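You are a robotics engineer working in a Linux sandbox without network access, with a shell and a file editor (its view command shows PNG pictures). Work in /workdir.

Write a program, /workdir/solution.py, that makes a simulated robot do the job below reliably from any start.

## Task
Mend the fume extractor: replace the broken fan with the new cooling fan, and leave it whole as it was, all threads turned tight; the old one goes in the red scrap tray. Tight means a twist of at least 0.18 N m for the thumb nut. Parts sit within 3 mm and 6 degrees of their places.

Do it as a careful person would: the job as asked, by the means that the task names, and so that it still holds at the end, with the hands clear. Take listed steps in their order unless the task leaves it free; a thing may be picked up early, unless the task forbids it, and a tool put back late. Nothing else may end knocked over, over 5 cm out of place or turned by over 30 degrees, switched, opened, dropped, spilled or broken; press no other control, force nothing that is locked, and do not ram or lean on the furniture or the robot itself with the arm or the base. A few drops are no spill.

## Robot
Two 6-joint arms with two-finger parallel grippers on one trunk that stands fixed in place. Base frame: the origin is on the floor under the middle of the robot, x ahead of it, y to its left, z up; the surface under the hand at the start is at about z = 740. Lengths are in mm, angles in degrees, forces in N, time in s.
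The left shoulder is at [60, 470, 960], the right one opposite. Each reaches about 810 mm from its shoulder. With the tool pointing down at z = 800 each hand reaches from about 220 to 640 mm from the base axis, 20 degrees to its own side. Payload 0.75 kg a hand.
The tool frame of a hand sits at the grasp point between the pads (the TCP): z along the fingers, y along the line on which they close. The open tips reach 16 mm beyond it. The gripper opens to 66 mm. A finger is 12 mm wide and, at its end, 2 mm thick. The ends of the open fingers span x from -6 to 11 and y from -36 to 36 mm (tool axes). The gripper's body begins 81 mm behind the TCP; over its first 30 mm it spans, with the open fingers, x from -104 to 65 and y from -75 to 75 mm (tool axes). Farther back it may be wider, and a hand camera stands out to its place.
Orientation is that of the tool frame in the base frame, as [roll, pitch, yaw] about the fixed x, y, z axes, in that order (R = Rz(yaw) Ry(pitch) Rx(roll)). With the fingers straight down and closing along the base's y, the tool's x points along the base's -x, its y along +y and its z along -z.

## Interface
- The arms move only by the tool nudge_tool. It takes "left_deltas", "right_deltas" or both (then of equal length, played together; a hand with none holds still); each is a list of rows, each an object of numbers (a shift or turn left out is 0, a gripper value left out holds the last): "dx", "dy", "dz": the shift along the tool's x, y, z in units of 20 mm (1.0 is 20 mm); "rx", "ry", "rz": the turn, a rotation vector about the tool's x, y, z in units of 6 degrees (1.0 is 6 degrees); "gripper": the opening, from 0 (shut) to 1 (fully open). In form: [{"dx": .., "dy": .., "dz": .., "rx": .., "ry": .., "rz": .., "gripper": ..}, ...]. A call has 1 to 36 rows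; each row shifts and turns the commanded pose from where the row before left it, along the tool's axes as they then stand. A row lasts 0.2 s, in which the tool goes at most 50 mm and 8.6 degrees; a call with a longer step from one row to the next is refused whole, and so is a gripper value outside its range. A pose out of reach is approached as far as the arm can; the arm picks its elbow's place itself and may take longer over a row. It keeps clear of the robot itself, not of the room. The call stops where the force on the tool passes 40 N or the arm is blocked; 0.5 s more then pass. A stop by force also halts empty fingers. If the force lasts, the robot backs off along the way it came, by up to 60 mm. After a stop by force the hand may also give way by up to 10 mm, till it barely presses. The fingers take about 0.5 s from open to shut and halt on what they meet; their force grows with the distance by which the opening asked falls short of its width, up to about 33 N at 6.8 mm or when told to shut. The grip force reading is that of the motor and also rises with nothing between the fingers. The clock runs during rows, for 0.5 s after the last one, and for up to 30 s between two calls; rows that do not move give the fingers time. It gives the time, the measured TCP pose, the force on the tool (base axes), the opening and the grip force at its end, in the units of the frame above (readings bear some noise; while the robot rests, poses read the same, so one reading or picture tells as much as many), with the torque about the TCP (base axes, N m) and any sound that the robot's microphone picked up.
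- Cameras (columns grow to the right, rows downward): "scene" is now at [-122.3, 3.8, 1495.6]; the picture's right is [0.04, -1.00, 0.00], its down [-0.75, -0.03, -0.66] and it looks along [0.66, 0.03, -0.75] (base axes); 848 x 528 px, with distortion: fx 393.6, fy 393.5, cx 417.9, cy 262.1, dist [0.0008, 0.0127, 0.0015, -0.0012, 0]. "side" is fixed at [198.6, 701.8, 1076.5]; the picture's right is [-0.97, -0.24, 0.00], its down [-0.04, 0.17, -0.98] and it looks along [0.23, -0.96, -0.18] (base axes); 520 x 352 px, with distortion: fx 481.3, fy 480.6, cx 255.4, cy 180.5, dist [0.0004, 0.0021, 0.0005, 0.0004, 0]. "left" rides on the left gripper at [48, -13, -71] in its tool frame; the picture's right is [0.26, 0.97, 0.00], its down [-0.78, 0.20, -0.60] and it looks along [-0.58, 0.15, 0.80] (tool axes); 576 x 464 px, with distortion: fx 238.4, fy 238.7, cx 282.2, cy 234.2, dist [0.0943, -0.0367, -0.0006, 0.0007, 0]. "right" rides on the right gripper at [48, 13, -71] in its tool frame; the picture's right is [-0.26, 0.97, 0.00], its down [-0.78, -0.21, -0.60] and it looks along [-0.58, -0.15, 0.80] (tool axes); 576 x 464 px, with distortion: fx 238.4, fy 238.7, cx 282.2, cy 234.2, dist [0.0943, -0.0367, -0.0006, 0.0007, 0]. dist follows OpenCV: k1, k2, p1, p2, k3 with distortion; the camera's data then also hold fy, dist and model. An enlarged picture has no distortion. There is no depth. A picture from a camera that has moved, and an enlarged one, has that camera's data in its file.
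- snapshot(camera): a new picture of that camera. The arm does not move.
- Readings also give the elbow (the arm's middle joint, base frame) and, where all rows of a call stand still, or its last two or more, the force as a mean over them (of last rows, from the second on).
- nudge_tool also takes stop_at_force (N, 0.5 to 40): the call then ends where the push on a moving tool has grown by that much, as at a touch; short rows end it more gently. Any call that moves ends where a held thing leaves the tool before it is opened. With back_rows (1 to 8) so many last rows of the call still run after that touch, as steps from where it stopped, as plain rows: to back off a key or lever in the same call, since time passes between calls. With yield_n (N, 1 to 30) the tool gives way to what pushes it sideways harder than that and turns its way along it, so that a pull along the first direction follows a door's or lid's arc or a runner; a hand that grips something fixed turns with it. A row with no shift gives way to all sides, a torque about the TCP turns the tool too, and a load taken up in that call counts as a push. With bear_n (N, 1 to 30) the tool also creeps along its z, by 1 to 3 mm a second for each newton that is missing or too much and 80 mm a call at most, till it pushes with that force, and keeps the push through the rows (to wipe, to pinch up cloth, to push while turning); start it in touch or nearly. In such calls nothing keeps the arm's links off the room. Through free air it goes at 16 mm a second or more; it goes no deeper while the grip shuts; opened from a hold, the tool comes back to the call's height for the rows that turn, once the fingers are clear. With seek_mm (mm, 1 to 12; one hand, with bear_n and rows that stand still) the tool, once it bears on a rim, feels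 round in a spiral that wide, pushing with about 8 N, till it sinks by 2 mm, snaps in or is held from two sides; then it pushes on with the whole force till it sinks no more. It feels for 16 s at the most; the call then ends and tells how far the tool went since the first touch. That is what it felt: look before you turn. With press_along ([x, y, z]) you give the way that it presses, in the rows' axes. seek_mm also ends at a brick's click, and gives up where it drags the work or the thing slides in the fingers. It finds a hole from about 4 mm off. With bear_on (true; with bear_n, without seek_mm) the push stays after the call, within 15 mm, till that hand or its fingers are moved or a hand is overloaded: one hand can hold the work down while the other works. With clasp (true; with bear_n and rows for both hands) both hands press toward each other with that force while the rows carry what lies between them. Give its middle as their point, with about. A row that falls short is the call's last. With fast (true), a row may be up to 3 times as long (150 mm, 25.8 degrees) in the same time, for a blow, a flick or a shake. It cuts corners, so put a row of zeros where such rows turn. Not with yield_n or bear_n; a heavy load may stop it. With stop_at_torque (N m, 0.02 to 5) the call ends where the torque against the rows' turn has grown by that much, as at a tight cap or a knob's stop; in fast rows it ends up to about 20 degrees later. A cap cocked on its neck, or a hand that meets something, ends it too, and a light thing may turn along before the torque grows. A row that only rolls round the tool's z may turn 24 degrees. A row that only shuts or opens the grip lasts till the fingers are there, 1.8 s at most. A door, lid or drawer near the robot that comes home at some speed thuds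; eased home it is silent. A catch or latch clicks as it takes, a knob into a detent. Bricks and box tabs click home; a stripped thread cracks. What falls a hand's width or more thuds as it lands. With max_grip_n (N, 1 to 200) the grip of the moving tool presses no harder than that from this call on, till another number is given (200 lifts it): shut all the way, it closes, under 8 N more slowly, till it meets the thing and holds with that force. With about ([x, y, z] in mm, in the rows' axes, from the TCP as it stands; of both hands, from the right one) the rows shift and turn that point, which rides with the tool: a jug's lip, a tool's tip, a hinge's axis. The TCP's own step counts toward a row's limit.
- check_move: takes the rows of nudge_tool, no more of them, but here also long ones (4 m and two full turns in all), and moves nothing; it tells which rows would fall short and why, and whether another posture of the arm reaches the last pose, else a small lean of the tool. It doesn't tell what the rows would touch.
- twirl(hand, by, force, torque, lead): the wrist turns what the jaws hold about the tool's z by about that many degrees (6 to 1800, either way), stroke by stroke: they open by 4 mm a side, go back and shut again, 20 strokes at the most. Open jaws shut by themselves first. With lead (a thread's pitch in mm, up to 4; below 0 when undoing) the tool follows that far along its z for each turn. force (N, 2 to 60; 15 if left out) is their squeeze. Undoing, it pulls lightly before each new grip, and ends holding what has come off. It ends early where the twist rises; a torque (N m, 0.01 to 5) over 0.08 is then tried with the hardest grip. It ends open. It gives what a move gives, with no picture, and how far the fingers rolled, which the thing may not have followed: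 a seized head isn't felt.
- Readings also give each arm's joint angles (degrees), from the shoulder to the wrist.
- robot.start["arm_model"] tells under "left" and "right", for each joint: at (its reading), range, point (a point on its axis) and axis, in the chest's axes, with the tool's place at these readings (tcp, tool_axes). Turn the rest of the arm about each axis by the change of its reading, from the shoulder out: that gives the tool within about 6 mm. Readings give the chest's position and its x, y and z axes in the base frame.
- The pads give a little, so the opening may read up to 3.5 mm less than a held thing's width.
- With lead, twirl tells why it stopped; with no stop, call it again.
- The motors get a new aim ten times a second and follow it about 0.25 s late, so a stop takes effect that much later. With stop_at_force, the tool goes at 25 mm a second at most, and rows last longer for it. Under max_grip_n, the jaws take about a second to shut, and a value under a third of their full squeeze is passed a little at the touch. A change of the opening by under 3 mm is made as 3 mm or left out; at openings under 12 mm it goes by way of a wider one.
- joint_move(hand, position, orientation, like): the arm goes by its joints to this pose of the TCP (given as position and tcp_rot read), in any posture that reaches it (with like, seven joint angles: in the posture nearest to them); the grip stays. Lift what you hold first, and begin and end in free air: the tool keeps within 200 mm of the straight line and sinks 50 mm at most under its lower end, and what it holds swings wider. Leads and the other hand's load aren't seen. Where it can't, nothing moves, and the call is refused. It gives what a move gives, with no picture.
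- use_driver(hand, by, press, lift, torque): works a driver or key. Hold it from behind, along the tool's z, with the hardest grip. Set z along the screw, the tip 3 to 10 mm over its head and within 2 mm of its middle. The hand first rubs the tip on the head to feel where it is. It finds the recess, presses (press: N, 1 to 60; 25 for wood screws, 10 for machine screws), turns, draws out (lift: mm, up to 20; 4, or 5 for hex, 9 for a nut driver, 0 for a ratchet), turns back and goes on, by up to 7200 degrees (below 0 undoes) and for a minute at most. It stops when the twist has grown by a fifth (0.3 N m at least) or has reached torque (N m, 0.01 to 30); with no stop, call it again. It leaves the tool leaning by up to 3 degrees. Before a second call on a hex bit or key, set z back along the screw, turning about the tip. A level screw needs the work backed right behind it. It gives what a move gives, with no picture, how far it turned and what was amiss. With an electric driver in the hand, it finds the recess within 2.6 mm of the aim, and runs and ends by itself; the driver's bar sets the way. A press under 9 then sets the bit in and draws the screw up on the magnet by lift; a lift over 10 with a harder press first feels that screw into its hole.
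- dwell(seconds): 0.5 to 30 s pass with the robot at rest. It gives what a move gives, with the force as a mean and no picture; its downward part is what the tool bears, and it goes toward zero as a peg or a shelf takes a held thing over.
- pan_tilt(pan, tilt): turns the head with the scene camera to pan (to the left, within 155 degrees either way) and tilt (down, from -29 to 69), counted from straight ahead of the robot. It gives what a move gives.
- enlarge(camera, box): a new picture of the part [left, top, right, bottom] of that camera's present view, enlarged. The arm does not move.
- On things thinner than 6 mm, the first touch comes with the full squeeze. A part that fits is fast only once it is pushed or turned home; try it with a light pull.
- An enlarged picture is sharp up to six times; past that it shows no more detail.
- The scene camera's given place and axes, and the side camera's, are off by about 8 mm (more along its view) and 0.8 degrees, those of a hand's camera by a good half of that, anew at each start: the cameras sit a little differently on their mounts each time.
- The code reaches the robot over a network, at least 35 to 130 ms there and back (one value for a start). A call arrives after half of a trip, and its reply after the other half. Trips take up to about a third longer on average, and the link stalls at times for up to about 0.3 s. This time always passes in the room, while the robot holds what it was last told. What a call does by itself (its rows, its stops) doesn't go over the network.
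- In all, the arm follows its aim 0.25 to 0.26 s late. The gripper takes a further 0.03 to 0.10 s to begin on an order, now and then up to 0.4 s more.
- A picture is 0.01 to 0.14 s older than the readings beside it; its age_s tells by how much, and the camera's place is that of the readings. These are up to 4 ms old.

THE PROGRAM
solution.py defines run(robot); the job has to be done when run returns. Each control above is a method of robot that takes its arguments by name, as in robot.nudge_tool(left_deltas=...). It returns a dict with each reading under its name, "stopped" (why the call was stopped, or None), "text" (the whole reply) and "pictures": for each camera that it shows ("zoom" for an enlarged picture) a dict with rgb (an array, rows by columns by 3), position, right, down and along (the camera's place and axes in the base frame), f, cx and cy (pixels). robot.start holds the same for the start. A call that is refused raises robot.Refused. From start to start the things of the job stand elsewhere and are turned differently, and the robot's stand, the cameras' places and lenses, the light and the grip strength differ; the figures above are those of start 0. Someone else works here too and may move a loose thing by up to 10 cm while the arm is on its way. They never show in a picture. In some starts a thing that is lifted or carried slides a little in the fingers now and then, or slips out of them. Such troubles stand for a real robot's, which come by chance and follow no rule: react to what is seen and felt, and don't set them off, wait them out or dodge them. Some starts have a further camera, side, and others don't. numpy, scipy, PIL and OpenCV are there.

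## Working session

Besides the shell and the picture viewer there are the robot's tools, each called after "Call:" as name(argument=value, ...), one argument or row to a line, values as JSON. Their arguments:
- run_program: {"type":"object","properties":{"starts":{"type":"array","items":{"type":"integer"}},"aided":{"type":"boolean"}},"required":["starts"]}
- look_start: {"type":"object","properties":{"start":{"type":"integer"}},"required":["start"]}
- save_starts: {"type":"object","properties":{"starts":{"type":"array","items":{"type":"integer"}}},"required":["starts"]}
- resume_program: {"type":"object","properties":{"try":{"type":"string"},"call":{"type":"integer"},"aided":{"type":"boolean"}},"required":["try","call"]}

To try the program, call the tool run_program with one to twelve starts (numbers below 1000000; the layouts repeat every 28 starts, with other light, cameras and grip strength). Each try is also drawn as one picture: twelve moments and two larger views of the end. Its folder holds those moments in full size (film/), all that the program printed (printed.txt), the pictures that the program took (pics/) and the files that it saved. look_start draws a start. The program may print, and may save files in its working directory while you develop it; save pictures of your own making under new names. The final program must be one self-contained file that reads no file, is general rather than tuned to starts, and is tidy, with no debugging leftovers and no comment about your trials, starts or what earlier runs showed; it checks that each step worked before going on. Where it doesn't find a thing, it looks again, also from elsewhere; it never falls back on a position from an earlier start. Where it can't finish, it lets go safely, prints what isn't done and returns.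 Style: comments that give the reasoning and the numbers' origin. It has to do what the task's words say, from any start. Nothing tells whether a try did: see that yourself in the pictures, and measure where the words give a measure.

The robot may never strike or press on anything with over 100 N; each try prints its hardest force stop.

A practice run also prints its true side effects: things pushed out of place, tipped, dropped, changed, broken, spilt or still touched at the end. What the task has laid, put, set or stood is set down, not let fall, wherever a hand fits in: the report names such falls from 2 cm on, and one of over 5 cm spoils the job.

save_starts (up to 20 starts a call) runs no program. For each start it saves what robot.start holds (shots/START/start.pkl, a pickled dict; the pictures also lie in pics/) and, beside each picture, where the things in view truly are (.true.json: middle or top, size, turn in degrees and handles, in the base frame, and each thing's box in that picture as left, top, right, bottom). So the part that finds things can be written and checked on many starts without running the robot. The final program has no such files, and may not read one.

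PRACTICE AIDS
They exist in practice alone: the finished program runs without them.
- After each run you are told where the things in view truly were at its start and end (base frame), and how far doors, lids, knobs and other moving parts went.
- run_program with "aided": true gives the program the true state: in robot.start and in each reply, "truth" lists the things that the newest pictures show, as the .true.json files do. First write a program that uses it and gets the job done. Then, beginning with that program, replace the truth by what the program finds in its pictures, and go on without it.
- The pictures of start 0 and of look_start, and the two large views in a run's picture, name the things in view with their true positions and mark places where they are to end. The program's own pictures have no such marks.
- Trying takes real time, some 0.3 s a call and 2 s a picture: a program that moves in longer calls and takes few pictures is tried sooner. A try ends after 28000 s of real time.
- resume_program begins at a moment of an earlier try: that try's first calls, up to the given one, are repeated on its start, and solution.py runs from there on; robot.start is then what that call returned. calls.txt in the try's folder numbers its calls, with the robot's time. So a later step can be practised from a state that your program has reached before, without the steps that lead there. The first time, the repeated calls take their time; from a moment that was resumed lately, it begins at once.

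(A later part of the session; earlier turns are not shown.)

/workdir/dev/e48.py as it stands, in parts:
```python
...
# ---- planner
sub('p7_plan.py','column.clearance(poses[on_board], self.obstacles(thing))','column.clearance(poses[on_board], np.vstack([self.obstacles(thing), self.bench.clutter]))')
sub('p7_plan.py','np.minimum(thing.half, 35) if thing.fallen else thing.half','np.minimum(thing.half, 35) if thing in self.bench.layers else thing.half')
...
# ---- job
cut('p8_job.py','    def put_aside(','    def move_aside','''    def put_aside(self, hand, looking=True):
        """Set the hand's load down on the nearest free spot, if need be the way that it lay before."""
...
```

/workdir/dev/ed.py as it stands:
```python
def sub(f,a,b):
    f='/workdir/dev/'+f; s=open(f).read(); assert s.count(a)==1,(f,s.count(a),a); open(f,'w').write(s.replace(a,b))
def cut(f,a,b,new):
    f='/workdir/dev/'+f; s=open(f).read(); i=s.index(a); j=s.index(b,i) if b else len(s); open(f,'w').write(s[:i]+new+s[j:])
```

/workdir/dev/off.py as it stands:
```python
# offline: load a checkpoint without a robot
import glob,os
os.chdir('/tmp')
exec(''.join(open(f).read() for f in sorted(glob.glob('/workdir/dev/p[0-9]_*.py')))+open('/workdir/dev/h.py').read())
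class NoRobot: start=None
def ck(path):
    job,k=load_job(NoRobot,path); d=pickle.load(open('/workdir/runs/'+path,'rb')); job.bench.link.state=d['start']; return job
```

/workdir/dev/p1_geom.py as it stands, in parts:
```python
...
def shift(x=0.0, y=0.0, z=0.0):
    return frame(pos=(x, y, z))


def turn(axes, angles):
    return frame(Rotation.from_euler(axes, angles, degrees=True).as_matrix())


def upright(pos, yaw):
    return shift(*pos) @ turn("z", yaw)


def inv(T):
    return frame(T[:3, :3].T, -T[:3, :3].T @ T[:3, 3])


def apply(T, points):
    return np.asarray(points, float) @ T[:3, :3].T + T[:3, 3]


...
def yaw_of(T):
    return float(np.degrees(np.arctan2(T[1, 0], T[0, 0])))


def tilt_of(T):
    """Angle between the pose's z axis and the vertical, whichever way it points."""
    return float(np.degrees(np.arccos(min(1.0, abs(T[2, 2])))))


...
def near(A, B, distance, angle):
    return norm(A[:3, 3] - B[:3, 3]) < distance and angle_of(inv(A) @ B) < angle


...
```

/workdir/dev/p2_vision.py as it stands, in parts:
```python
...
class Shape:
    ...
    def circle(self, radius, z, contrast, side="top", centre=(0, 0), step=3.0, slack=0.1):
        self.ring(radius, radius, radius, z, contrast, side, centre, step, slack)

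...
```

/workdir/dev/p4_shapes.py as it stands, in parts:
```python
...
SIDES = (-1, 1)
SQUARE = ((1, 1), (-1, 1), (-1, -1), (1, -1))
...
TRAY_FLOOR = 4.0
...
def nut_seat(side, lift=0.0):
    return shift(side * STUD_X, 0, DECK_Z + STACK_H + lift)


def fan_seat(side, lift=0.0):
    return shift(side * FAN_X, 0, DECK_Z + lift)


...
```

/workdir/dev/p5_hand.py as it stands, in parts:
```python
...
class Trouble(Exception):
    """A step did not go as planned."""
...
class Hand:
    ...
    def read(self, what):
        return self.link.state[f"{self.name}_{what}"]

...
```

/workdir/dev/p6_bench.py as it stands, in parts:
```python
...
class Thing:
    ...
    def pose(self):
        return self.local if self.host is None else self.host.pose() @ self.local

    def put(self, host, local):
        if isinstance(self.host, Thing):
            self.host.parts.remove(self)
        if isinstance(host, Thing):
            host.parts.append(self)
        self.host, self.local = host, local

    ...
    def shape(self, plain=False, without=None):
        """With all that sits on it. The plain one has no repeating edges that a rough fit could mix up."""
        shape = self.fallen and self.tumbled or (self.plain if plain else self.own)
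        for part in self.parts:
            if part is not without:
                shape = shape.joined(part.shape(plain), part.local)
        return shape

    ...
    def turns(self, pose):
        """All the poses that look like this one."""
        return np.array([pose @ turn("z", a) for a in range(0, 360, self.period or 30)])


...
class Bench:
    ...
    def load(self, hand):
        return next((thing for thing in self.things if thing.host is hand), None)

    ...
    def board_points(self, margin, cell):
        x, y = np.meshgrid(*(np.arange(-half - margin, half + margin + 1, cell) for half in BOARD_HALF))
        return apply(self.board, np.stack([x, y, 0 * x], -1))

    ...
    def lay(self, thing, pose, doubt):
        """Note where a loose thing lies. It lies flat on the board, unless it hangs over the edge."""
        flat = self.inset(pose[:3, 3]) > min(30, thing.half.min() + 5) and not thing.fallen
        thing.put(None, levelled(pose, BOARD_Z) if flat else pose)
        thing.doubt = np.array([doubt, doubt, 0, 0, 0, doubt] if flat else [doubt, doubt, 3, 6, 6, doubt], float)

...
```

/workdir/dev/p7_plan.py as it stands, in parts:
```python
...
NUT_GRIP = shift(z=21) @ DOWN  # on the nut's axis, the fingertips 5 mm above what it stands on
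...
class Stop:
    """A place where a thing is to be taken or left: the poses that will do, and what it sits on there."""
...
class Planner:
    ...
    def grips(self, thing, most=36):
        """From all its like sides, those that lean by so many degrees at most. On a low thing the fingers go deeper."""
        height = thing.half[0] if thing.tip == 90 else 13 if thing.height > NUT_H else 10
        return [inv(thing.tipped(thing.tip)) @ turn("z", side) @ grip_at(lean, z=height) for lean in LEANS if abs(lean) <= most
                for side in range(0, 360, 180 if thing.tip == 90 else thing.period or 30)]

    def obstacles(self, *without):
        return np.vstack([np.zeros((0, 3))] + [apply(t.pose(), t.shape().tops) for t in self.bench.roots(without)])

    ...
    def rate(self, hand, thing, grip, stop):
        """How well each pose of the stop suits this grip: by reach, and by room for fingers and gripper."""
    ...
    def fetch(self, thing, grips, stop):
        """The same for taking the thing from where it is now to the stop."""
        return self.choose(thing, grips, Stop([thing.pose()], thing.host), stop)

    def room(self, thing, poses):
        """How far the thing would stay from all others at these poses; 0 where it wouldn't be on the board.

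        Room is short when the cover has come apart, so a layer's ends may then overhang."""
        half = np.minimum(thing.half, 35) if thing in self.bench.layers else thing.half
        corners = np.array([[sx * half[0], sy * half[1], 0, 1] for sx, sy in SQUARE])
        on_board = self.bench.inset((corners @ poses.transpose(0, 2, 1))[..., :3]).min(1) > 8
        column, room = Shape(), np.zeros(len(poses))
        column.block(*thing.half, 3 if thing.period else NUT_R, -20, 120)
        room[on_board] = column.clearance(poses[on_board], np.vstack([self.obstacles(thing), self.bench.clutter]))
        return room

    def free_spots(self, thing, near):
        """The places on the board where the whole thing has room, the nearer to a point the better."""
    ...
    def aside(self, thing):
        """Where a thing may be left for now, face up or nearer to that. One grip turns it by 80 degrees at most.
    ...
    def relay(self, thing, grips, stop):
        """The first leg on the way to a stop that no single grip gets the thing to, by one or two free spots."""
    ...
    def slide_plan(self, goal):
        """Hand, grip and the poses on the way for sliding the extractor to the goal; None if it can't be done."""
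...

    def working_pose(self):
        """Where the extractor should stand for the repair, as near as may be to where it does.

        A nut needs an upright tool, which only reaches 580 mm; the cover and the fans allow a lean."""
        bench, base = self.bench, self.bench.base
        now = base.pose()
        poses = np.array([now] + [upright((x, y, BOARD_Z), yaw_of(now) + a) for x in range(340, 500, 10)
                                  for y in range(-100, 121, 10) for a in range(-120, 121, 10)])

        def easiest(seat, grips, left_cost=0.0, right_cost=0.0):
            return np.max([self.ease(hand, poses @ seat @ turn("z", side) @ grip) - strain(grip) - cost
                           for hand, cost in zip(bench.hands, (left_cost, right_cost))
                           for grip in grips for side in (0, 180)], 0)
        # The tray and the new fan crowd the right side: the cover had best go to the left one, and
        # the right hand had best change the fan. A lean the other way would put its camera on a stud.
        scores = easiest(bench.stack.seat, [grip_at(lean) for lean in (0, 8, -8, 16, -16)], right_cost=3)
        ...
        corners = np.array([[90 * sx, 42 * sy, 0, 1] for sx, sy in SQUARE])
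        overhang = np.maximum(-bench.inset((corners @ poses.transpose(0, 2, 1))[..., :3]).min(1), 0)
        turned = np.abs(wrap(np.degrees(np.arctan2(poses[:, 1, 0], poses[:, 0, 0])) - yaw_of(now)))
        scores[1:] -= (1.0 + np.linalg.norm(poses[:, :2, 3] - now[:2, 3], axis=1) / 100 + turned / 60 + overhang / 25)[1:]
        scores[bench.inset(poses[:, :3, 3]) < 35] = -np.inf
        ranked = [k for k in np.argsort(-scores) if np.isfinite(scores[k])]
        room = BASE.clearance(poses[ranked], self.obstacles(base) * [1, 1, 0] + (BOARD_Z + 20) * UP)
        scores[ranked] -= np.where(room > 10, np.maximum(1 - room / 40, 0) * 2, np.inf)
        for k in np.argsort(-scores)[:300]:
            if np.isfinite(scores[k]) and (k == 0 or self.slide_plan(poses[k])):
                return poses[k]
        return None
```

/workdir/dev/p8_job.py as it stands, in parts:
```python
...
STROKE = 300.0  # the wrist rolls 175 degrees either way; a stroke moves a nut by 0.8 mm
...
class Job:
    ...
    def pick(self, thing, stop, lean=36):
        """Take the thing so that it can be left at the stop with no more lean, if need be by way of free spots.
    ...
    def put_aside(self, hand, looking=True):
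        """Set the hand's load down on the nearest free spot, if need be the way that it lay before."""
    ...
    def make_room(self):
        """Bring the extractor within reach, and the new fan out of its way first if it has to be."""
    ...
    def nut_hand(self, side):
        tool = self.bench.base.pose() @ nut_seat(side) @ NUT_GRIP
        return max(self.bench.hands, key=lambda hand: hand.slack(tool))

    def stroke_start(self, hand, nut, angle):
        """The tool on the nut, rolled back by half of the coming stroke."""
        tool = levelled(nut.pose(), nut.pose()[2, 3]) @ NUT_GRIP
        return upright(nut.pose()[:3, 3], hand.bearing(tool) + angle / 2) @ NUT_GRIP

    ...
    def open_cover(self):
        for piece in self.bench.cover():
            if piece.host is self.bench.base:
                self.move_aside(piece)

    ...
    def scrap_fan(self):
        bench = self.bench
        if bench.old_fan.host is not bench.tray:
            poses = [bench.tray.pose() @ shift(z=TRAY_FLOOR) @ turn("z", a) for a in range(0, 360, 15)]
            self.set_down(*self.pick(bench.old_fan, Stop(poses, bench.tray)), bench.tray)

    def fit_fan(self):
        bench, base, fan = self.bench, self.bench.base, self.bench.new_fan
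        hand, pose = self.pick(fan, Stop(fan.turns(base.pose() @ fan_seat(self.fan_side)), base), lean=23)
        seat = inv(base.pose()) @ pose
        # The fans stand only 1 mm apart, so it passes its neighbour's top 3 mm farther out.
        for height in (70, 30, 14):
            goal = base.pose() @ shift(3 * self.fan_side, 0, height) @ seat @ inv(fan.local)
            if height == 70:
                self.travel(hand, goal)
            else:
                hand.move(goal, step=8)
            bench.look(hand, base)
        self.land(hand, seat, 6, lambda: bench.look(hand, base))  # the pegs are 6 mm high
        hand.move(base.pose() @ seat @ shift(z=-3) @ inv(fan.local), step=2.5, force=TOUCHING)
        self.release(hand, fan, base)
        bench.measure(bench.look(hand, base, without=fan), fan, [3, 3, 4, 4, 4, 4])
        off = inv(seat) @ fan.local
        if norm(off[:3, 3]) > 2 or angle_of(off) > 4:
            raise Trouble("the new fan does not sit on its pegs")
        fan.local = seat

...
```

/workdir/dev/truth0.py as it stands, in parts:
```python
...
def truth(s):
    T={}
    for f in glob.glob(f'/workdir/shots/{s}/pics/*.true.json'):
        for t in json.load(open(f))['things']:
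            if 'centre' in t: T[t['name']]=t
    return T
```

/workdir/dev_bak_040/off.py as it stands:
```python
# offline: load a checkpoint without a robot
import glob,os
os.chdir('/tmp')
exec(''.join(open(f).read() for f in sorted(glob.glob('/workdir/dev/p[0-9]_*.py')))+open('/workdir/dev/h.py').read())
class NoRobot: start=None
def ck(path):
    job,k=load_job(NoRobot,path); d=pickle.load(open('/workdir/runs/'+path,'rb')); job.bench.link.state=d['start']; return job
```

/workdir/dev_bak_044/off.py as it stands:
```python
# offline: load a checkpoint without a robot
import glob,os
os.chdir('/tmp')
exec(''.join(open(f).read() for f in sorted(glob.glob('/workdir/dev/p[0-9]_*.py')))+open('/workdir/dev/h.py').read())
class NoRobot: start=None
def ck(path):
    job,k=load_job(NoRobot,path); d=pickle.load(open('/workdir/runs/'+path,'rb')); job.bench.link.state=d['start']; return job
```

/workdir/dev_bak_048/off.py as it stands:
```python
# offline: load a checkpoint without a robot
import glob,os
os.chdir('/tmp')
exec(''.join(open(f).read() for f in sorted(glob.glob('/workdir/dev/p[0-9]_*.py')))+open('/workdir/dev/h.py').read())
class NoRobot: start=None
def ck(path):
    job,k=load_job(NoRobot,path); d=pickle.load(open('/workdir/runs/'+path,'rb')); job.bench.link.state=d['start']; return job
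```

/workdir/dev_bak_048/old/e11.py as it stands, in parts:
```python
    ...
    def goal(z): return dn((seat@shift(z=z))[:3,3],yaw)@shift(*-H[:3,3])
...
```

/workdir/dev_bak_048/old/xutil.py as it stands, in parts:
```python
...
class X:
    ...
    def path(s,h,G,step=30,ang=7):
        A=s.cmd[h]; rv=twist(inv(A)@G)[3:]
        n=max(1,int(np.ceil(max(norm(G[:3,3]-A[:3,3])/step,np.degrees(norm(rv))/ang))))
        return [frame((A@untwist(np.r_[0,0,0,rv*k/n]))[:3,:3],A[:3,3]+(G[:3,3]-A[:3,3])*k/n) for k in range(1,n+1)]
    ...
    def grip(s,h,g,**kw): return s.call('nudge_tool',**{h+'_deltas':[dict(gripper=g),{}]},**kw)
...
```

```bash
cd /workdir/dev; cat > t34.py <<'E'
exec(open('/workdir/dev/off.py').read())
import matplotlib; matplotlib.use('Agg'); import matplotlib.pyplot as plt
job=ck('049_start105/ck6.pk'); b=job.bench; p=job.plan; thing=b.old_fan
poses = [b.tray.pose() @ shift(z=TRAY_FLOOR) @ turn("z", a) for a in range(0, 360, 15)]
stop=Stop(poses,b.tray); grips=p.grips(thing,36)
for h in b.hands:
    print(h.name,'at seat',sorted(set(round(tilt_of(thing.pose()@g)) for g in grips if np.isfinite(p.rate(h,thing,g,Stop([thing.pose()],thing.host))).any())),
      'tray',sorted(set(round(tilt_of(thing.pose()@g)) for g in grips if np.isfinite(p.rate(h,thing,g,stop)).any())))
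spots=p.free_spots(thing,b.tray.pose()[:3,3])
plt.figure(figsize=(9,9)); o=p.obstacles(); plt.plot(-o[:,1],o[:,0],'k.',ms=2)
q=b.board_points(0,10).reshape(-1,3); plt.plot(-q[:,1],q[:,0],'.',c='0.8',ms=1)
for h,c,d,st in ((b.left,'b',-3,Stop([thing.pose()],thing.host)),(b.right,'r',3,stop)):
    ok=np.zeros(len(spots.poses),bool); any_=ok.copy()
    for g in p.grips(thing,40):
        r=np.isfinite(p.rate(h,thing,g,spots)); any_|=r
        if np.isfinite(p.rate(h,thing,g,st)).any() and tilt_of(g)<37: ok|=r
    P=spots.poses[any_][:,:3,3]; plt.plot(-P[:,1]+d,P[:,0]+4,c+'+',ms=4)
    P=spots.poses[ok][:,:3,3]; plt.plot(-P[:,1]+d,P[:,0],c+'o',ms=4)
plt.axis('equal'); plt.savefig('/workdir/pics/a.png',dpi=90)
E
python3 t34.py
```

```text
Traceback (most recent call last):
  File "/workdir/dev/t34.py", line 2, in <module>
    import matplotlib; matplotlib.use('Agg'); import matplotlib.pyplot as plt
    ^^^^^^^^^^^^^^^^^
ModuleNotFoundError: No module named 'matplotlib'
```

```bash
cd /workdir/dev; cat > t34.py <<'E'
exec(open('/workdir/dev/off.py').read())
job=ck('049_start105/ck6.pk'); b=job.bench; p=job.plan; thing=b.old_fan
poses = [b.tray.pose() @ shift(z=TRAY_FLOOR) @ turn("z", a) for a in range(0, 360, 15)]
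stop=Stop(poses,b.tray); grips=p.grips(thing,36)
for h in b.hands:
    print(h.name,'at seat',sorted(set(round(tilt_of(thing.pose()@g)) for g in grips if np.isfinite(p.rate(h,thing,g,Stop([thing.pose()],thing.host))).any())),
      'tray',sorted(set(round(tilt_of(thing.pose()@g)) for g in grips if np.isfinite(p.rate(h,thing,g,stop)).any())))
spots=p.free_spots(thing,b.tray.pose()[:3,3])
im=np.full((800,900,3),255,np.uint8)
def dots(P,c,r,d=(0,0)):
    for x,y in P[:,:2]: cv2.circle(im,(int(560-y*1.2+d[0]),int(1000-x*1.2+d[1])),r,c,-1)
dots(b.board_points(0,10).reshape(-1,3),(200,200,200),1); dots(p.obstacles(),(0,0,0),2)
for h,c,d,st in ((b.left,(255,0,0),-4,Stop([thing.pose()],thing.host)),(b.right,(0,0,255),4,stop)):
    ok=np.zeros(len(spots.poses),bool); any_=ok.copy()
    for g in p.grips(thing,40):
        r=np.isfinite(p.rate(h,thing,g,spots)); any_|=r
        if np.isfinite(p.rate(h,thing,g,st)).any() and tilt_of(g)<37: ok|=r
    dots(spots.poses[any_][:,:3,3],c,2,(d,0)); dots(spots.poses[ok][:,:3,3],c,4,(d,0))
cv2.imwrite('/workdir/pics/a.png',im)
E
python3 t34.py
```

```text
left at seat [0, 8, 16] tray []
right at seat [] tray [23, 30, 36]
```

View /workdir/pics/a.png

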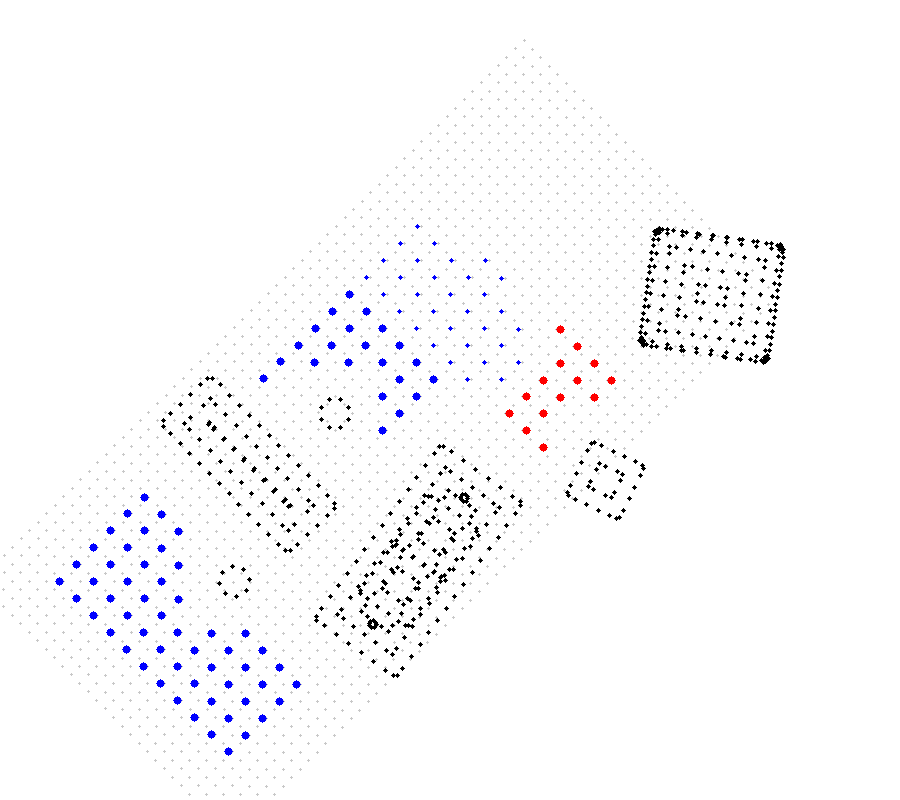

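```bash
cd /workdir/runs; for r in 039_start21 040_start21 040_start49 040_start14 041_start14 041_start42 041_start70 049_start98; do echo "== $r $(tail -1 $r/printed.txt | cut -c1-60)"; grep -h "working\|choose.*fan (\|choose cover (" $r/log.txt | sed 's/array//g; s/  */ /g; s/\.[0-9]*//g' | cut -c1-130 | awk '!s[$0]++' | head -12; done; grep -c "choose broken fan ('left'\|choose new fan ('left'" 04[0189]_start*/log.txt | grep -v ":0" | tr '\n' ' '
```

```text
== 039_start21 extractor[404 131 748 169] scrap[ 596 -143  748   81] cover[
[18 26] working [400 120 161]
[28 46] working [403 125 162]
[118 256] choose cover ('left', 'lean 0', [([403, 131, 788 , 169]), ([398 , 352, 748 , 134])])
[139 291] choose broken fan ('right', 'lean 23', [([ 596, -143, 752 , 36])])
[139 291] choose broken fan ('left', 'lean 0', [([428, 126, 788 , 169]), ([422, 41, 748 , 74])])
[156 315] choose broken fan ('right', 'lean 23', [([422, 41, 748 , 74]), ([ 596, -143, 752 , 36])])
[176 350] choose new fan ('left', 'lean 0', [([428, 126, 788 , -10])])
[176 350] choose new fan ('left', 'lean 30', [([441, -48, 747, 63]), ([241 , 227, 748 , 44])])
[195 401] choose new fan ('left', 'lean 0', [([233, 220, 748 , 42]), ([428, 126, 788 , 79])])
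== 040_start21 1@18 2@29 3@77 4@122 5@140 6@143 7@181 8@232 9@264 10@396 11
[18 26] working [400 120 161]
[28 46] working [401 124 162]
[122 272] choose cover ('left', 'lean 0', [([401, 130 , 788 , 167]), ([397, 352, 748 , 134])])
[143 308] choose broken fan ('left', 'lean 0', [([426, 124, 788 , 167]), ([422, 41, 748 , 74])])
[162 334] choose broken fan ('right', 'lean 23', [([422, 40, 748 , 74]), ([ 596, -143, 752 , 36])])
[181 369] choose new fan ('left', 'lean 30', [([441, -48, 747, 63]), ([551, 195, 748 , 14])])
[201 406] choose new fan ('left', 'lean -8', [([553 , 195, 748 , 14]), ([ 426, 124, 788 , -102])])
[232 447] choose cover ('left', 'lean 0', [([397, 353, 748 , 133]), ([401, 130, 788 , 167 ])])
== 040_start49 1@18 2@31 3@78 4@121 5@139 6@142 7@181 8@234 9@275 10@400 11
[18 28] working [400 120 161]
[30 50] working [403 125 162]
[121 270] choose cover ('left', 'lean 0', [([402, 129, 788 , 166]), ([431, 294, 748 , 134])])
[142 305] choose broken fan ('left', 'lean 0', [([427, 123, 788 , 166]), ([429, 39, 748 , 74])])
[159 330] choose broken fan ('right', 'lean 23', [([430, 38, 748 , 74]), ([ 603, -144, 752 , 37 ])])
[181 367] choose new fan ('right', 'lean 23', [([449, -51 , 746, 64]), ([457, 11, 748 , 164])])
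[201 404] choose new fan ('left', 'lean -16', [([457, 11, 748 , 164]), ([428, 122, 788 , -13])])
[234 452] choose cover ('left', 'lean 0', [([431, 293, 748 , 134]), ([403, 128, 788 , 165])])
== 040_start14 extractor[454 136 748  41] scrap[ 689 -171  748  164] cover[
[18 27] working [460 120 34]
[29 46] working [460 126 33]
[123 260] choose cover ('left', 'lean 0', [([456, 132, 788 , 40]), ([396, 288 , 748 , 44])])
== 041_start14 all done 615
[18 27] working [460 120 34]
[28 45] working [460 121 32]
[130 278] choose cover ('left', 'lean 0', [([457, 129, 788 , 36]), ([397, 288, 748 , 44])])
[151 312] choose broken fan ('left', 'lean 36', [([477, 144, 788 , 36]), ([564, 4 , 748 , 134])])
[169 340] choose broken fan ('right', 'lean 30', [([565, 4, 748 , 134]), ([ 690, -171, 752 , 119])])
[188 372] choose new fan ('right', 'lean 23', [([ 541, -110, 747, 54]), ([522, -9, 748 , 134])])
[205 424] choose new fan ('right', 'lean 23', [([523, -8, 748 , 134]), ([522, -9, 748 , 134])])
[223 474] choose new fan ('right', 'lean 23', [([522, -8, 748 , 134]), ([522, -9, 748 , 134])])
[241 519] choose new fan ('left', 'lean 30', [([524, -6, 748 , 134]), ([510, 287, 748 , 14])])
[262 568] choose new fan ('left', 'lean -8', [([505, 286 , 748 , 15]), ([475, 146, 788 , 37])])
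[295 603] choose cover ('left', 'lean 0', [([388, 289, 748 , 44]), ([454, 130, 788 , 36])])
== 041_start42 all done 626
[18 28] working [400 110 35]
[28 46] working [402 111 33]
[147 324] choose cover ('left', 'lean 0', [([397 , 121, 788 , 40]), ([380 , 322, 748 , 45])])
[168 358] choose broken fan ('left', 'lean 36', [([416, 138, 788 , 40]), ([497 , -15, 748 , 135])])
[186 388] choose broken fan ('right', 'lean 23', [([496, -14, 748 , 135]), ([497 , -15, 748 , 165])])
[206 418] choose broken fan ('right', 'lean -36', [([500 , -13, 748 , 165]), ([ 653, -159, 752 , 105])])
[225 456] choose new fan ('right', 'lean 23', [([ 504, -101, 747, 55]), ([482, -1, 748 , 135])])
[244 513] choose new fan ('left', 'lean 30', [([483 , -1, 748 , 135]), ([565, 197, 748 , 105])])
[263 554] choose new fan ('left', 'lean -23', [([567 , 197, 748 , 105]), ([416, 138, 788 , 40])])
[293 591] choose cover ('left', 'lean 0', [([380 , 323, 748 , 45]), ([397, 121, 788 , 39])])
== 041_start70 all done 636
[18 27] working [440 120 25]
[29 46] working [437 121 24]
[129 279] choose cover ('left', 'lean 0', [([433, 125, 788 , 23]), ([380, 280, 748 , 45])])
[154 316] choose broken fan ('left', 'lean 30', [([457 , 135, 788 , 23]), ([511, -14, 748 , 135])])
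[171 351] choose broken fan ('right', 'lean 23', [([512, -14, 748 , 135]), ([497, -1 , 748 , 105])])
[190 381] choose broken fan ('right', 'lean 36', [([499, 2, 748 , 106 ]), ([ 682, -172, 752 , 120])])
[209 407] choose new fan ('right', 'lean 23', [([ 534, -114, 746, 55]), ([511, -14, 748 , 135])])
[228 462] choose new fan ('left', 'lean 30', [([510, -15, 748 , 135]), ([479, 267, 748 , 15])])
[246 505] choose new fan ('left', 'lean -8', [([483, 266, 748 , 16 ]), ([457, 135 , 788 , 22])])
[276 542] choose cover ('left', 'lean 0', [([376, 276, 748 , 45]), ([433, 125, 788 , 22])])
== 049_start98 all done 557
[18 26] working [460 120 34]
[29 45] working [459 122 33]
[130 279] choose cover ('left', 'lean 0', [([455, 128, 788 , 37 ]), ([475, 313, 748 , -44])])
[151 314] choose broken fan ('left', 'lean 36', [([475, 144, 788 , 37 ]), ([575, 17, 748 , 135])])
[168 342] choose broken fan ('right', 'lean 36', [([574, 17, 748 , 135]), ([ 689, -170, 752 , 104])])
[190 376] choose new fan ('right', 'lean 23', [([ 540, -111, 746, 55]), ([519, -11, 748 , 135])])
[207 407] choose new fan ('left', 'lean 30', [([519, -10, 748 , 135]), ([ 362, 228, 748 , -134])])
[225 439] choose new fan ('left', 'lean 0', [([ 361, 226, 748 , -134]), ([ 475, 144, 788 , -143 ])])
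[254 474] choose cover ('left', 'lean 0', [([474, 314, 748 , -45]), ([455, 129 , 788 , 37 ])])
040_start21/log.txt:3 040_start49/log.txt:2 041_start14/log.txt:3 041_start42/log.txt:3 041_start70/log.txt:3 048_start0/log.txt:1 049_start98/log.txt:3 
```

```bash
cd /workdir/dev; grep -l "working_pose" t*.py; for f in $(grep -l "working_pose" t*.py | tail -2); do echo "## $f"; cat $f; done | head -90
```

```text
t14.py
## t14.py
import sys,time; sys.path.insert(0,'/workdir/dev')
from lib import *; from truth0 import truth
class R:
    Refused=KeyError
def setup(s):
    T=truth(s); R.start=pickle.load(open(f'shots/{s}/start.pkl','rb')); b=Bench(R)
    T.setdefault('red scrap tray',dict(centre=[675,-180,763],yaw=-45))
    P=lambda n:upright(T[n]['centre'][:2]+[748],T[n]['yaw'])
    b.board=P('grey parts board')
    for t,n in ((b.base,'fume extractor base'),(b.tray,'red scrap tray'),(b.new_fan,'cooling fan')): b.lay(t,P(n),1)
    return b,Planner(b)
def lean(g): return '%+d'%round(np.degrees(np.arcsin((g[:3,2]@g[:3,0]*0+ -g[2,0]))))
def c(ch): return 'NONE' if ch is None else ch[0].name[0]+lean(ch[1])
if __name__=='__main__':
  for s in range(28):
    b,p=setup(s); t0=time.time(); X0=b.base.pose(); W=p.working_pose()
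    if W is None: print(s,'NONE'); continue
    sp=p.slide_plan(W); t1=time.time()-t0
    out=[s,np.r_[X0[:2,3],yaw_of(X0)].round(),'->',np.r_[W[:2,3],yaw_of(W)].round(),'stay' if np.allclose(W,X0) else c(sp)+' x%d'%sp[1][0,3]]
    b.lay(b.base,W,1)
    for side,n in b.nuts.items():
        ch=p.choose(n,[NUT_GRIP],p.stop_of(n)); out.append(ch[0].name[0]+'%d'%ch[0].slack(raised(ch[2][0]@NUT_GRIP)))
        ch=p.choose(n,[NUT_GRIP],p.free_spots(n,n.pose()[:3,3]),hands=[ch[0]]); b.lay(n,ch[2][0],1)
    ch=p.choose(b.stack,BOX_GRIPS,p.stop_of(b.stack)); out.append('cover '+c(ch))
    ch=p.choose(b.stack,[ch[1]],p.free_spots(b.stack,W[:3,3]),hands=[ch[0]]); out.append(None if ch is None else np.r_[ch[2][0][:2,3],yaw_of(ch[2][0])].round())
    if ch: b.lay(b.stack,ch[2][0],1)
    for side in SIDES:
        b.old_fan.put(b.base,fan_seat(side))
        tray=Stop([b.tray.pose()@shift(z=4)@turn('z',a) for a in range(0,360,15)],b.tray)
        out.append(c(p.choose(b.old_fan,BOX_GRIPS,p.stop_of(b.old_fan),tray))+'/'+c(p.choose(b.new_fan,BOX_GRIPS,p.stop_of(b.new_fan),Stop(both_ways(W@fan_seat(side)),b.base))))
    print(*out,'%.0fs %.0fs'%(t1,time.time()-t0))
```

```bash
cd /workdir/dev; cat > e50.py <<'E'
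from ed import *
sub('p7_plan.py','''    def room(self, thing, poses):
''','''    def in_tray(self):
        tray = self.bench.tray
        return Stop([tray.pose() @ shift(z=TRAY_FLOOR) @ turn("z", a) for a in range(0, 360, 15)], tray)

    def on_pegs(self, side):
        return Stop(self.bench.new_fan.turns(self.bench.base.pose() @ fan_seat(side)), self.bench.base)

    def room(self, thing, poses):
''')
sub('p7_plan.py','''    def working_pose(self):
''','''    def fans_get_through(self, pose):
        """Whether the hands could change either fan if the extractor stood open here, give or take 5 degrees."""
        bench, base = self.bench, self.bench.base
        now, parts, base.parts = base.local, base.parts, []
        try:
            for side, yaw in SQUARE:
                base.local = pose @ turn("z", 5 * yaw)
                bench.old_fan.put(base, fan_seat(side))
                for fan, lean, stop in ((bench.old_fan, 36, self.in_tray()), (bench.new_fan, 23, self.on_pegs(side))):
                    if self.fetch(fan, self.grips(fan, lean), stop) is None:
                        self.relay(fan, self.grips(fan, lean), stop)
            return True
        except Trouble:
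            return False
        finally:
            bench.old_fan.put(None, None)
            base.local, base.parts = now, parts

    def working_pose(self):
''')
sub('p7_plan.py','''        for k in np.argsort(-scores)[:300]:
            if np.isfinite(scores[k]) and (k == 0 or self.slide_plan(poses[k])):
                return poses[k]
        return None
''','''        blocking = []  # poses in which it stands in the fans' way
        for k in np.argsort(-scores)[:600]:
            if np.isfinite(scores[k]) and not any(near(poses[k], pose, 15, 15) for pose in blocking[k == 0 and 99:]):
                if k == 0 or self.slide_plan(poses[k]):
                    if self.fans_get_through(poses[k]):
                        return poses[k]
                    blocking.append(poses[k])
        return blocking[0] if blocking else None
''')
sub('p7_plan.py','''not any(near(poses[k], pose, 15, 15) for pose in blocking[k == 0 and 99:]):''','''not any(near(poses[k], pose, 15, 15) for pose in blocking if k):''')
sub('p8_job.py','''            poses = [bench.tray.pose() @ shift(z=TRAY_FLOOR) @ turn("z", a) for a in range(0, 360, 15)]
            self.set_down(*self.pick(bench.old_fan, Stop(poses, bench.tray)), bench.tray)
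''','''            self.set_down(*self.pick(bench.old_fan, self.plan.in_tray()), bench.tray)
''')
sub('p8_job.py','''self.pick(fan, Stop(fan.turns(base.pose() @ fan_seat(self.fan_side)), base), lean=23)''','''self.pick(fan, self.plan.on_pegs(self.fan_side), lean=23)''')
E
python3 e50.py; cat truth0.py
cat > t35.py <<'E'
# plan-only simulation of the whole job
import sys,time,os; sys.path.insert(0,'/workdir/dev'); os.chdir('/workdir')
from lib import *; from truth0 import truth
class R: Refused=KeyError
def sim(s,seed):
    g=np.random.default_rng(seed*100+s); T=truth(s); R.start=pickle.load(open(f'shots/{s}/start.pkl','rb')); job=Job(R); b=job.bench; p=job.plan
    T.setdefault('red scrap tray',dict(centre=[675,-180,763],yaw=-45))
    W=upright((*g.normal(0,8,2),0),g.normal(0,0.5))
    P=lambda n:W@upright(T[n]['centre'][:2]+[748],T[n]['yaw'])
    b.board=P('grey parts board')
    for t,n in ((b.base,'fume extractor base'),(b.tray,'red scrap tray'),(b.new_fan,'cooling fan')): b.lay(t,P(n),1)
    job.home=b.base.pose(); out=[]
    noise=lambda a,d:upright((*g.normal(0,a,2),0),g.normal(0,d))
    def take(thing,hand,grip,poses):
        out.append(thing.name[0]+':'+hand.name[0]+'%d'%round(np.degrees(np.arcsin(-grip[2,0])))); thing.put(hand,inv(grip)); return hand,poses[1]
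    def set_down(hand,pose,host=None,looking=True):
        t=b.load(hand); pose=pose@noise(1.5,1)
        t.put(host,pose if host is None else inv(host.pose())@pose)
    def slide(goal):
        if p.slide_plan(goal) is None: raise Trouble('slide')
        b.lay(b.base,goal@noise(3,2),1); out.append('slide%s'%np.r_[goal[:2,3],yaw_of(goal)].round().astype(int))
    job.take,job.set_down,job.slide=take,set_down,slide
    for h in b.hands: h.pose=lambda:HP[0]
    HP=[np.eye(4)]
    t0=time.time()
    try:
        job.make_room(); t1=time.time()-t0
        for side in SIDES:
            h=job.nut_hand(side); n=b.nuts[side]; HP[0]=job.stroke_start(h,n,-STROKE)@turn('z',-STROKE); n.put(h,NUT_GRIP); job.put_aside(h)
            b.lay(b.base,b.base.pose()@noise(1.5,2),1)
        job.open_cover(); b.lay(b.base,b.base.pose()@noise(2,2),1)
        side=job.fan_side=int(g.choice(SIDES)); b.old_fan.put(b.base,fan_seat(side)); b.kept_fan.put(b.base,fan_seat(-side))
        job.scrap_fan()
        set_down(*job.pick(b.new_fan,p.on_pegs(side),lean=23),b.base)
        set_down(*job.pick(b.stack,Stop([b.base.pose()@b.stack.seat],b.base),lean=23),b.base)
        for side in (1,-1): set_down(*job.pick(b.nuts[side],Stop(b.nuts[side].turns(b.base.pose()@nut_seat(side)),b.base),lean=0),b.base)
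        if not near(b.base.pose(),job.home,22,12): slide(job.home)
        out.append('OK %.0fs'%t1)
    except Trouble as e: out.append('FAIL %s'%e)
    print(s,seed,*out,'%.0fs'%(time.time()-t0),flush=True)
if __name__=='__main__':
    for seed in range(int(sys.argv[1]),int(sys.argv[2])):
        for s in map(int,sys.argv[3:]) if sys.argv[3:] else range(28): sim(s,seed)
E
export OMP_NUM_THREADS=1 OPENBLAS_NUM_THREADS=1; (timeout 500 python3 t35.py 0 6 14 > /tmp/a.txt 2>&1 &) ; timeout 500 python3 t35.py 0 6 21; cat /tmp/a.txt
```

```text
import json,glob,numpy as np
def truth(s):
    T={}
    for f in glob.glob(f'/workdir/shots/{s}/pics/*.true.json'):
        for t in json.load(open(f))['things']:
            if 'centre' in t: T[t['name']]=t
    return T
21 0 slide[450 120  21] c:l0 b:l0 b:l30 b:r30 n:l-23 c:l0 t:l0 t:l0 slide[500  97 -19] OK 58s 65s
21 1 slide[390 120 -28] c:l0 b:l0 b:l30 b:r30 n:l23 n:l0 c:l0 t:l0 t:l0 slide[494  90 -18] OK 51s 60s
21 2 slide[430 120   2] c:l0 b:l8 b:r23 n:l-23 c:l0 t:l0 t:l0 slide[502  88 -18] OK 15s 19s
21 3 slide[390 120 -29] c:l0 b:l0 b:l30 b:r23 n:l-23 c:l0 t:l0 t:l0 slide[492  90 -19] OK 40s 46s
21 4 slide[390 120 -48] slide[370 120 -47] c:l0 b:l-16 b:l30 b:r30 n:r23 n:l30 n:l-16 c:l0 t:l0 t:l0 slide[504 101 -18] OK 263s 284s
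14 0 slide[430 120   4] c:l0 b:l30 b:r30 n:r23 n:l8 c:l0 t:l0 t:l0 slide[488  83   4] OK 29s 34s
14 1 slide[430 120   5] c:l0 b:l8 b:r30 n:r23 n:l-23 c:l0 t:l0 t:l0 slide[475  95   5] OK 29s 34s
14 2 slide[460 120  36] c:l0 b:r36 n:r23 n:r30 n:l36 n:l0 c:l0 t:l0 t:l0 slide[494 104   6] OK 26s 36s
14 3 slide[430 120   5] c:l0 b:l30 b:r30 n:r23 n:l8 c:l0 t:l0 t:l0 slide[476  93   5] OK 27s 32s
14 4 slide[420 120   6] c:l0 b:l8 b:r30 n:r23 n:l8 c:l0 t:l0 t:l0 slide[469  95   6] OK 28s 33s
14 5 slide[430 120   5] c:l0 b:l30 b:r30 n:r23 n:l-23 c:l0 t:l0 t:l0 slide[475  96   5] OK 27s 33s
```

```bash
cd /workdir/dev; sed -i 's/for y in range(-100, 121, 10) for a in range(-120, 121, 10)\])/for y in range(-100, 181, 10) for a in range(-120, 121, 10)])/' p7_plan.py; export OMP_NUM_THREADS=1 OPENBLAS_NUM_THREADS=1; (timeout 550 python3 t35.py 0 6 14 > /tmp/a.txt 2>&1; timeout 300 python3 t35.py 0 1 >> /tmp/a.txt 2>&1 &) & timeout 550 python3 t35.py 0 10 21; wait; cat /tmp/a.txt
```

```text
21 0 slide[430 150 -19] c:l0 b:l0 b:r23 n:l-23 c:l0 t:l0 t:l0 slide[500  97 -19] OK 13s 17s
21 1 slide[430 150 -18] c:l0 b:l0 b:r23 n:r23 n:l0 c:l0 t:l0 t:l0 slide[494  90 -18] OK 14s 20s
21 2 slide[430 150 -18] c:l0 b:l0 b:r23 n:l-23 c:l0 t:l0 t:l0 slide[502  88 -18] OK 13s 17s
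21 3 slide[430 150 -19] c:l0 b:l0 b:r23 n:l-23 c:l0 t:l0 t:l0 slide[492  90 -19] OK 14s 18s
21 4 slide[430 150 -18] c:l0 b:l0 b:r30 n:l-23 c:l0 t:l0 t:l0 slide[504 101 -18] OK 13s 17s
21 5 slide[430 150 -19] c:l0 b:l0 b:r23 n:l-23 c:l0 t:l0 t:l0 slide[501  82 -19] OK 13s 17s
21 6 slide[430 150 -17] c:l0 b:l0 b:r30 n:l-23 c:l0 t:l0 t:l0 slide[498  98 -17] OK 13s 17s
21 7 slide[430 150 -18] c:l0 b:l0 b:r-30 n:l-23 c:l0 t:l0 t:l0 slide[510 102 -18] OK 25s 28s
21 8 slide[430 150 -18] c:l0 b:l0 b:r30 n:l-23 c:l0 t:l0 t:l0 slide[494 103 -18] OK 13s 17s
21 9 slide[430 150 -18] c:l0 b:l0 b:r23 n:l-23 c:l0 t:l0 t:l0 slide[497 102 -18] OK 13s 16s
14 0 slide[430 130   4] c:l0 b:l8 b:r30 n:r23 n:l-23 c:l0 t:l0 t:l0 slide[488  83   4] OK 26s 31s
14 1 slide[430 130   5] c:l0 b:l-16 b:r30 n:r23 n:l-16 c:l0 t:l0 t:l0 slide[475  95   5] OK 28s 34s
14 2 slide[440 140   6] c:l0 b:l-16 b:r36 n:r23 n:l16 c:l0 t:l0 t:l0 slide[494 104   6] OK 25s 30s
14 3 slide[430 130   5] c:l0 b:l30 b:r30 n:r23 n:l-23 c:l0 t:l0 t:l0 slide[476  93   5] OK 27s 32s
14 4 slide[430 130   6] c:l-36 b:l0 b:r36 n:r23 n:r36 n:l0 FAIL no hand can bring the cover to its place 39s
14 5 slide[430 130   5] c:l0 b:l-16 b:r30 n:r23 n:l-23 c:l0 t:l0 t:l0 slide[475  96   5] OK 26s 31s
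```

```bash
cd /workdir/dev; cat > t36.py <<'E'
import sys; sys.path.insert(0,'/workdir/dev')
import t35; from t35 import *
oc=Job.open_cover
def spy(job):
    b=job.bench;p=job.plan;thing=b.stack
    im=np.full((800,1000,3),255,np.uint8)
    def dots(P,c,r,d=(0,0)):
        for x,y in P[:,:2]: cv2.circle(im,(int(660-y*1.2+d[0]),int(1050-x*1.2+d[1])),r,c,-1)
    dots(b.board_points(0,10).reshape(-1,3),(200,200,200),1); dots(p.obstacles(),(0,0,0),2)
    spots=p.aside(thing); dots(spots.poses[:,:3,3],(0,200,0),2)
    for g in p.grips(thing):
        s=p.rate(b.left,thing,g,Stop([thing.pose()],thing.host))[0]; r=p.rate(b.left,thing,g,spots)
        print(round(np.degrees(np.arcsin(-g[2,0]))),round(s,1),round(r.max(),1),np.isfinite(r).sum())
        if np.isfinite(s): dots(spots.poses[np.isfinite(r)][:,:3,3],(255,0,0),4)
    oc(job); dots(apply(thing.pose(),thing.shape().tops),(0,0,255),2)
    cv2.imwrite('/workdir/pics/a.png',im)
Job.open_cover=spy
sim(int(sys.argv[1]),int(sys.argv[2]))
E
OMP_NUM_THREADS=1 python3 t36.py 14 4 | tr '\n' ';'; cat /tmp/a.txt | tail -n +7
```

```text
0 -0.1 -inf 0;0 -0.3 -inf 0;-8 -0.0 -inf 0;-8 -0.3 -inf 0;8 -1.5 -7.8 1;8 -1.8 -7.8 1;-16 -0.0 -inf 0;-16 -0.3 -inf 0;16 -inf -inf 0;16 -inf -inf 0;-23 -0.1 -7.9 1;-23 -0.2 -7.9 1;23 -inf -inf 0;23 -inf -inf 0;-30 -0.7 -inf 0;-30 -0.2 -inf 0;30 -inf -inf 0;30 -inf -inf 0;-36 -inf -4.2 1;-36 -0.2 -4.2 1;36 -inf -inf 0;36 -inf -inf 0;14 4 slide[430 130   6] c:l-36 b:l0 b:r36 n:r23 n:r36 n:l0 FAIL no hand can bring the cover to its place 38s;0 0 slide[350  70 -97] c:l0 b:r-23 n:r-23 c:l0 t:l0 t:l0 slide[ 480   79 -127] OK 4s 7s
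1 0 slide[410 -30 -71] c:l-23 b:r0 n:r0 c:l-23 t:r0 t:l0 slide[ 464  -54 -101] OK 3s 6s
2 0 slide[380 -10 -60] c:l0 b:r-8 n:r0 c:l0 t:r0 t:l0 slide[470  65 -50] OK 4s 6s
3 0 slide[370 -10 -74] c:l-8 b:r-8 n:r-8 c:l-8 t:r0 t:l0 slide[477  91 -74] OK 3s 6s
4 0 c:r0 b:r0 n:r0 c:r0 t:r0 t:l0 OK 2s 5s
5 0 slide[340 -30 -97] c:l-8 b:r0 n:r0 c:l-8 t:r0 t:l0 slide[ 467  -96 -117] OK 3s 6s
6 0 slide[360 -30 -85] c:l-8 b:r0 n:r0 c:l-8 t:r0 t:l0 slide[407 -70 -75] OK 3s 6s
7 0 slide[350  10 -72] c:l0 b:r-8 n:r-8 c:l0 t:r0 t:l0 slide[460  28 -72] OK 3s 6s
```

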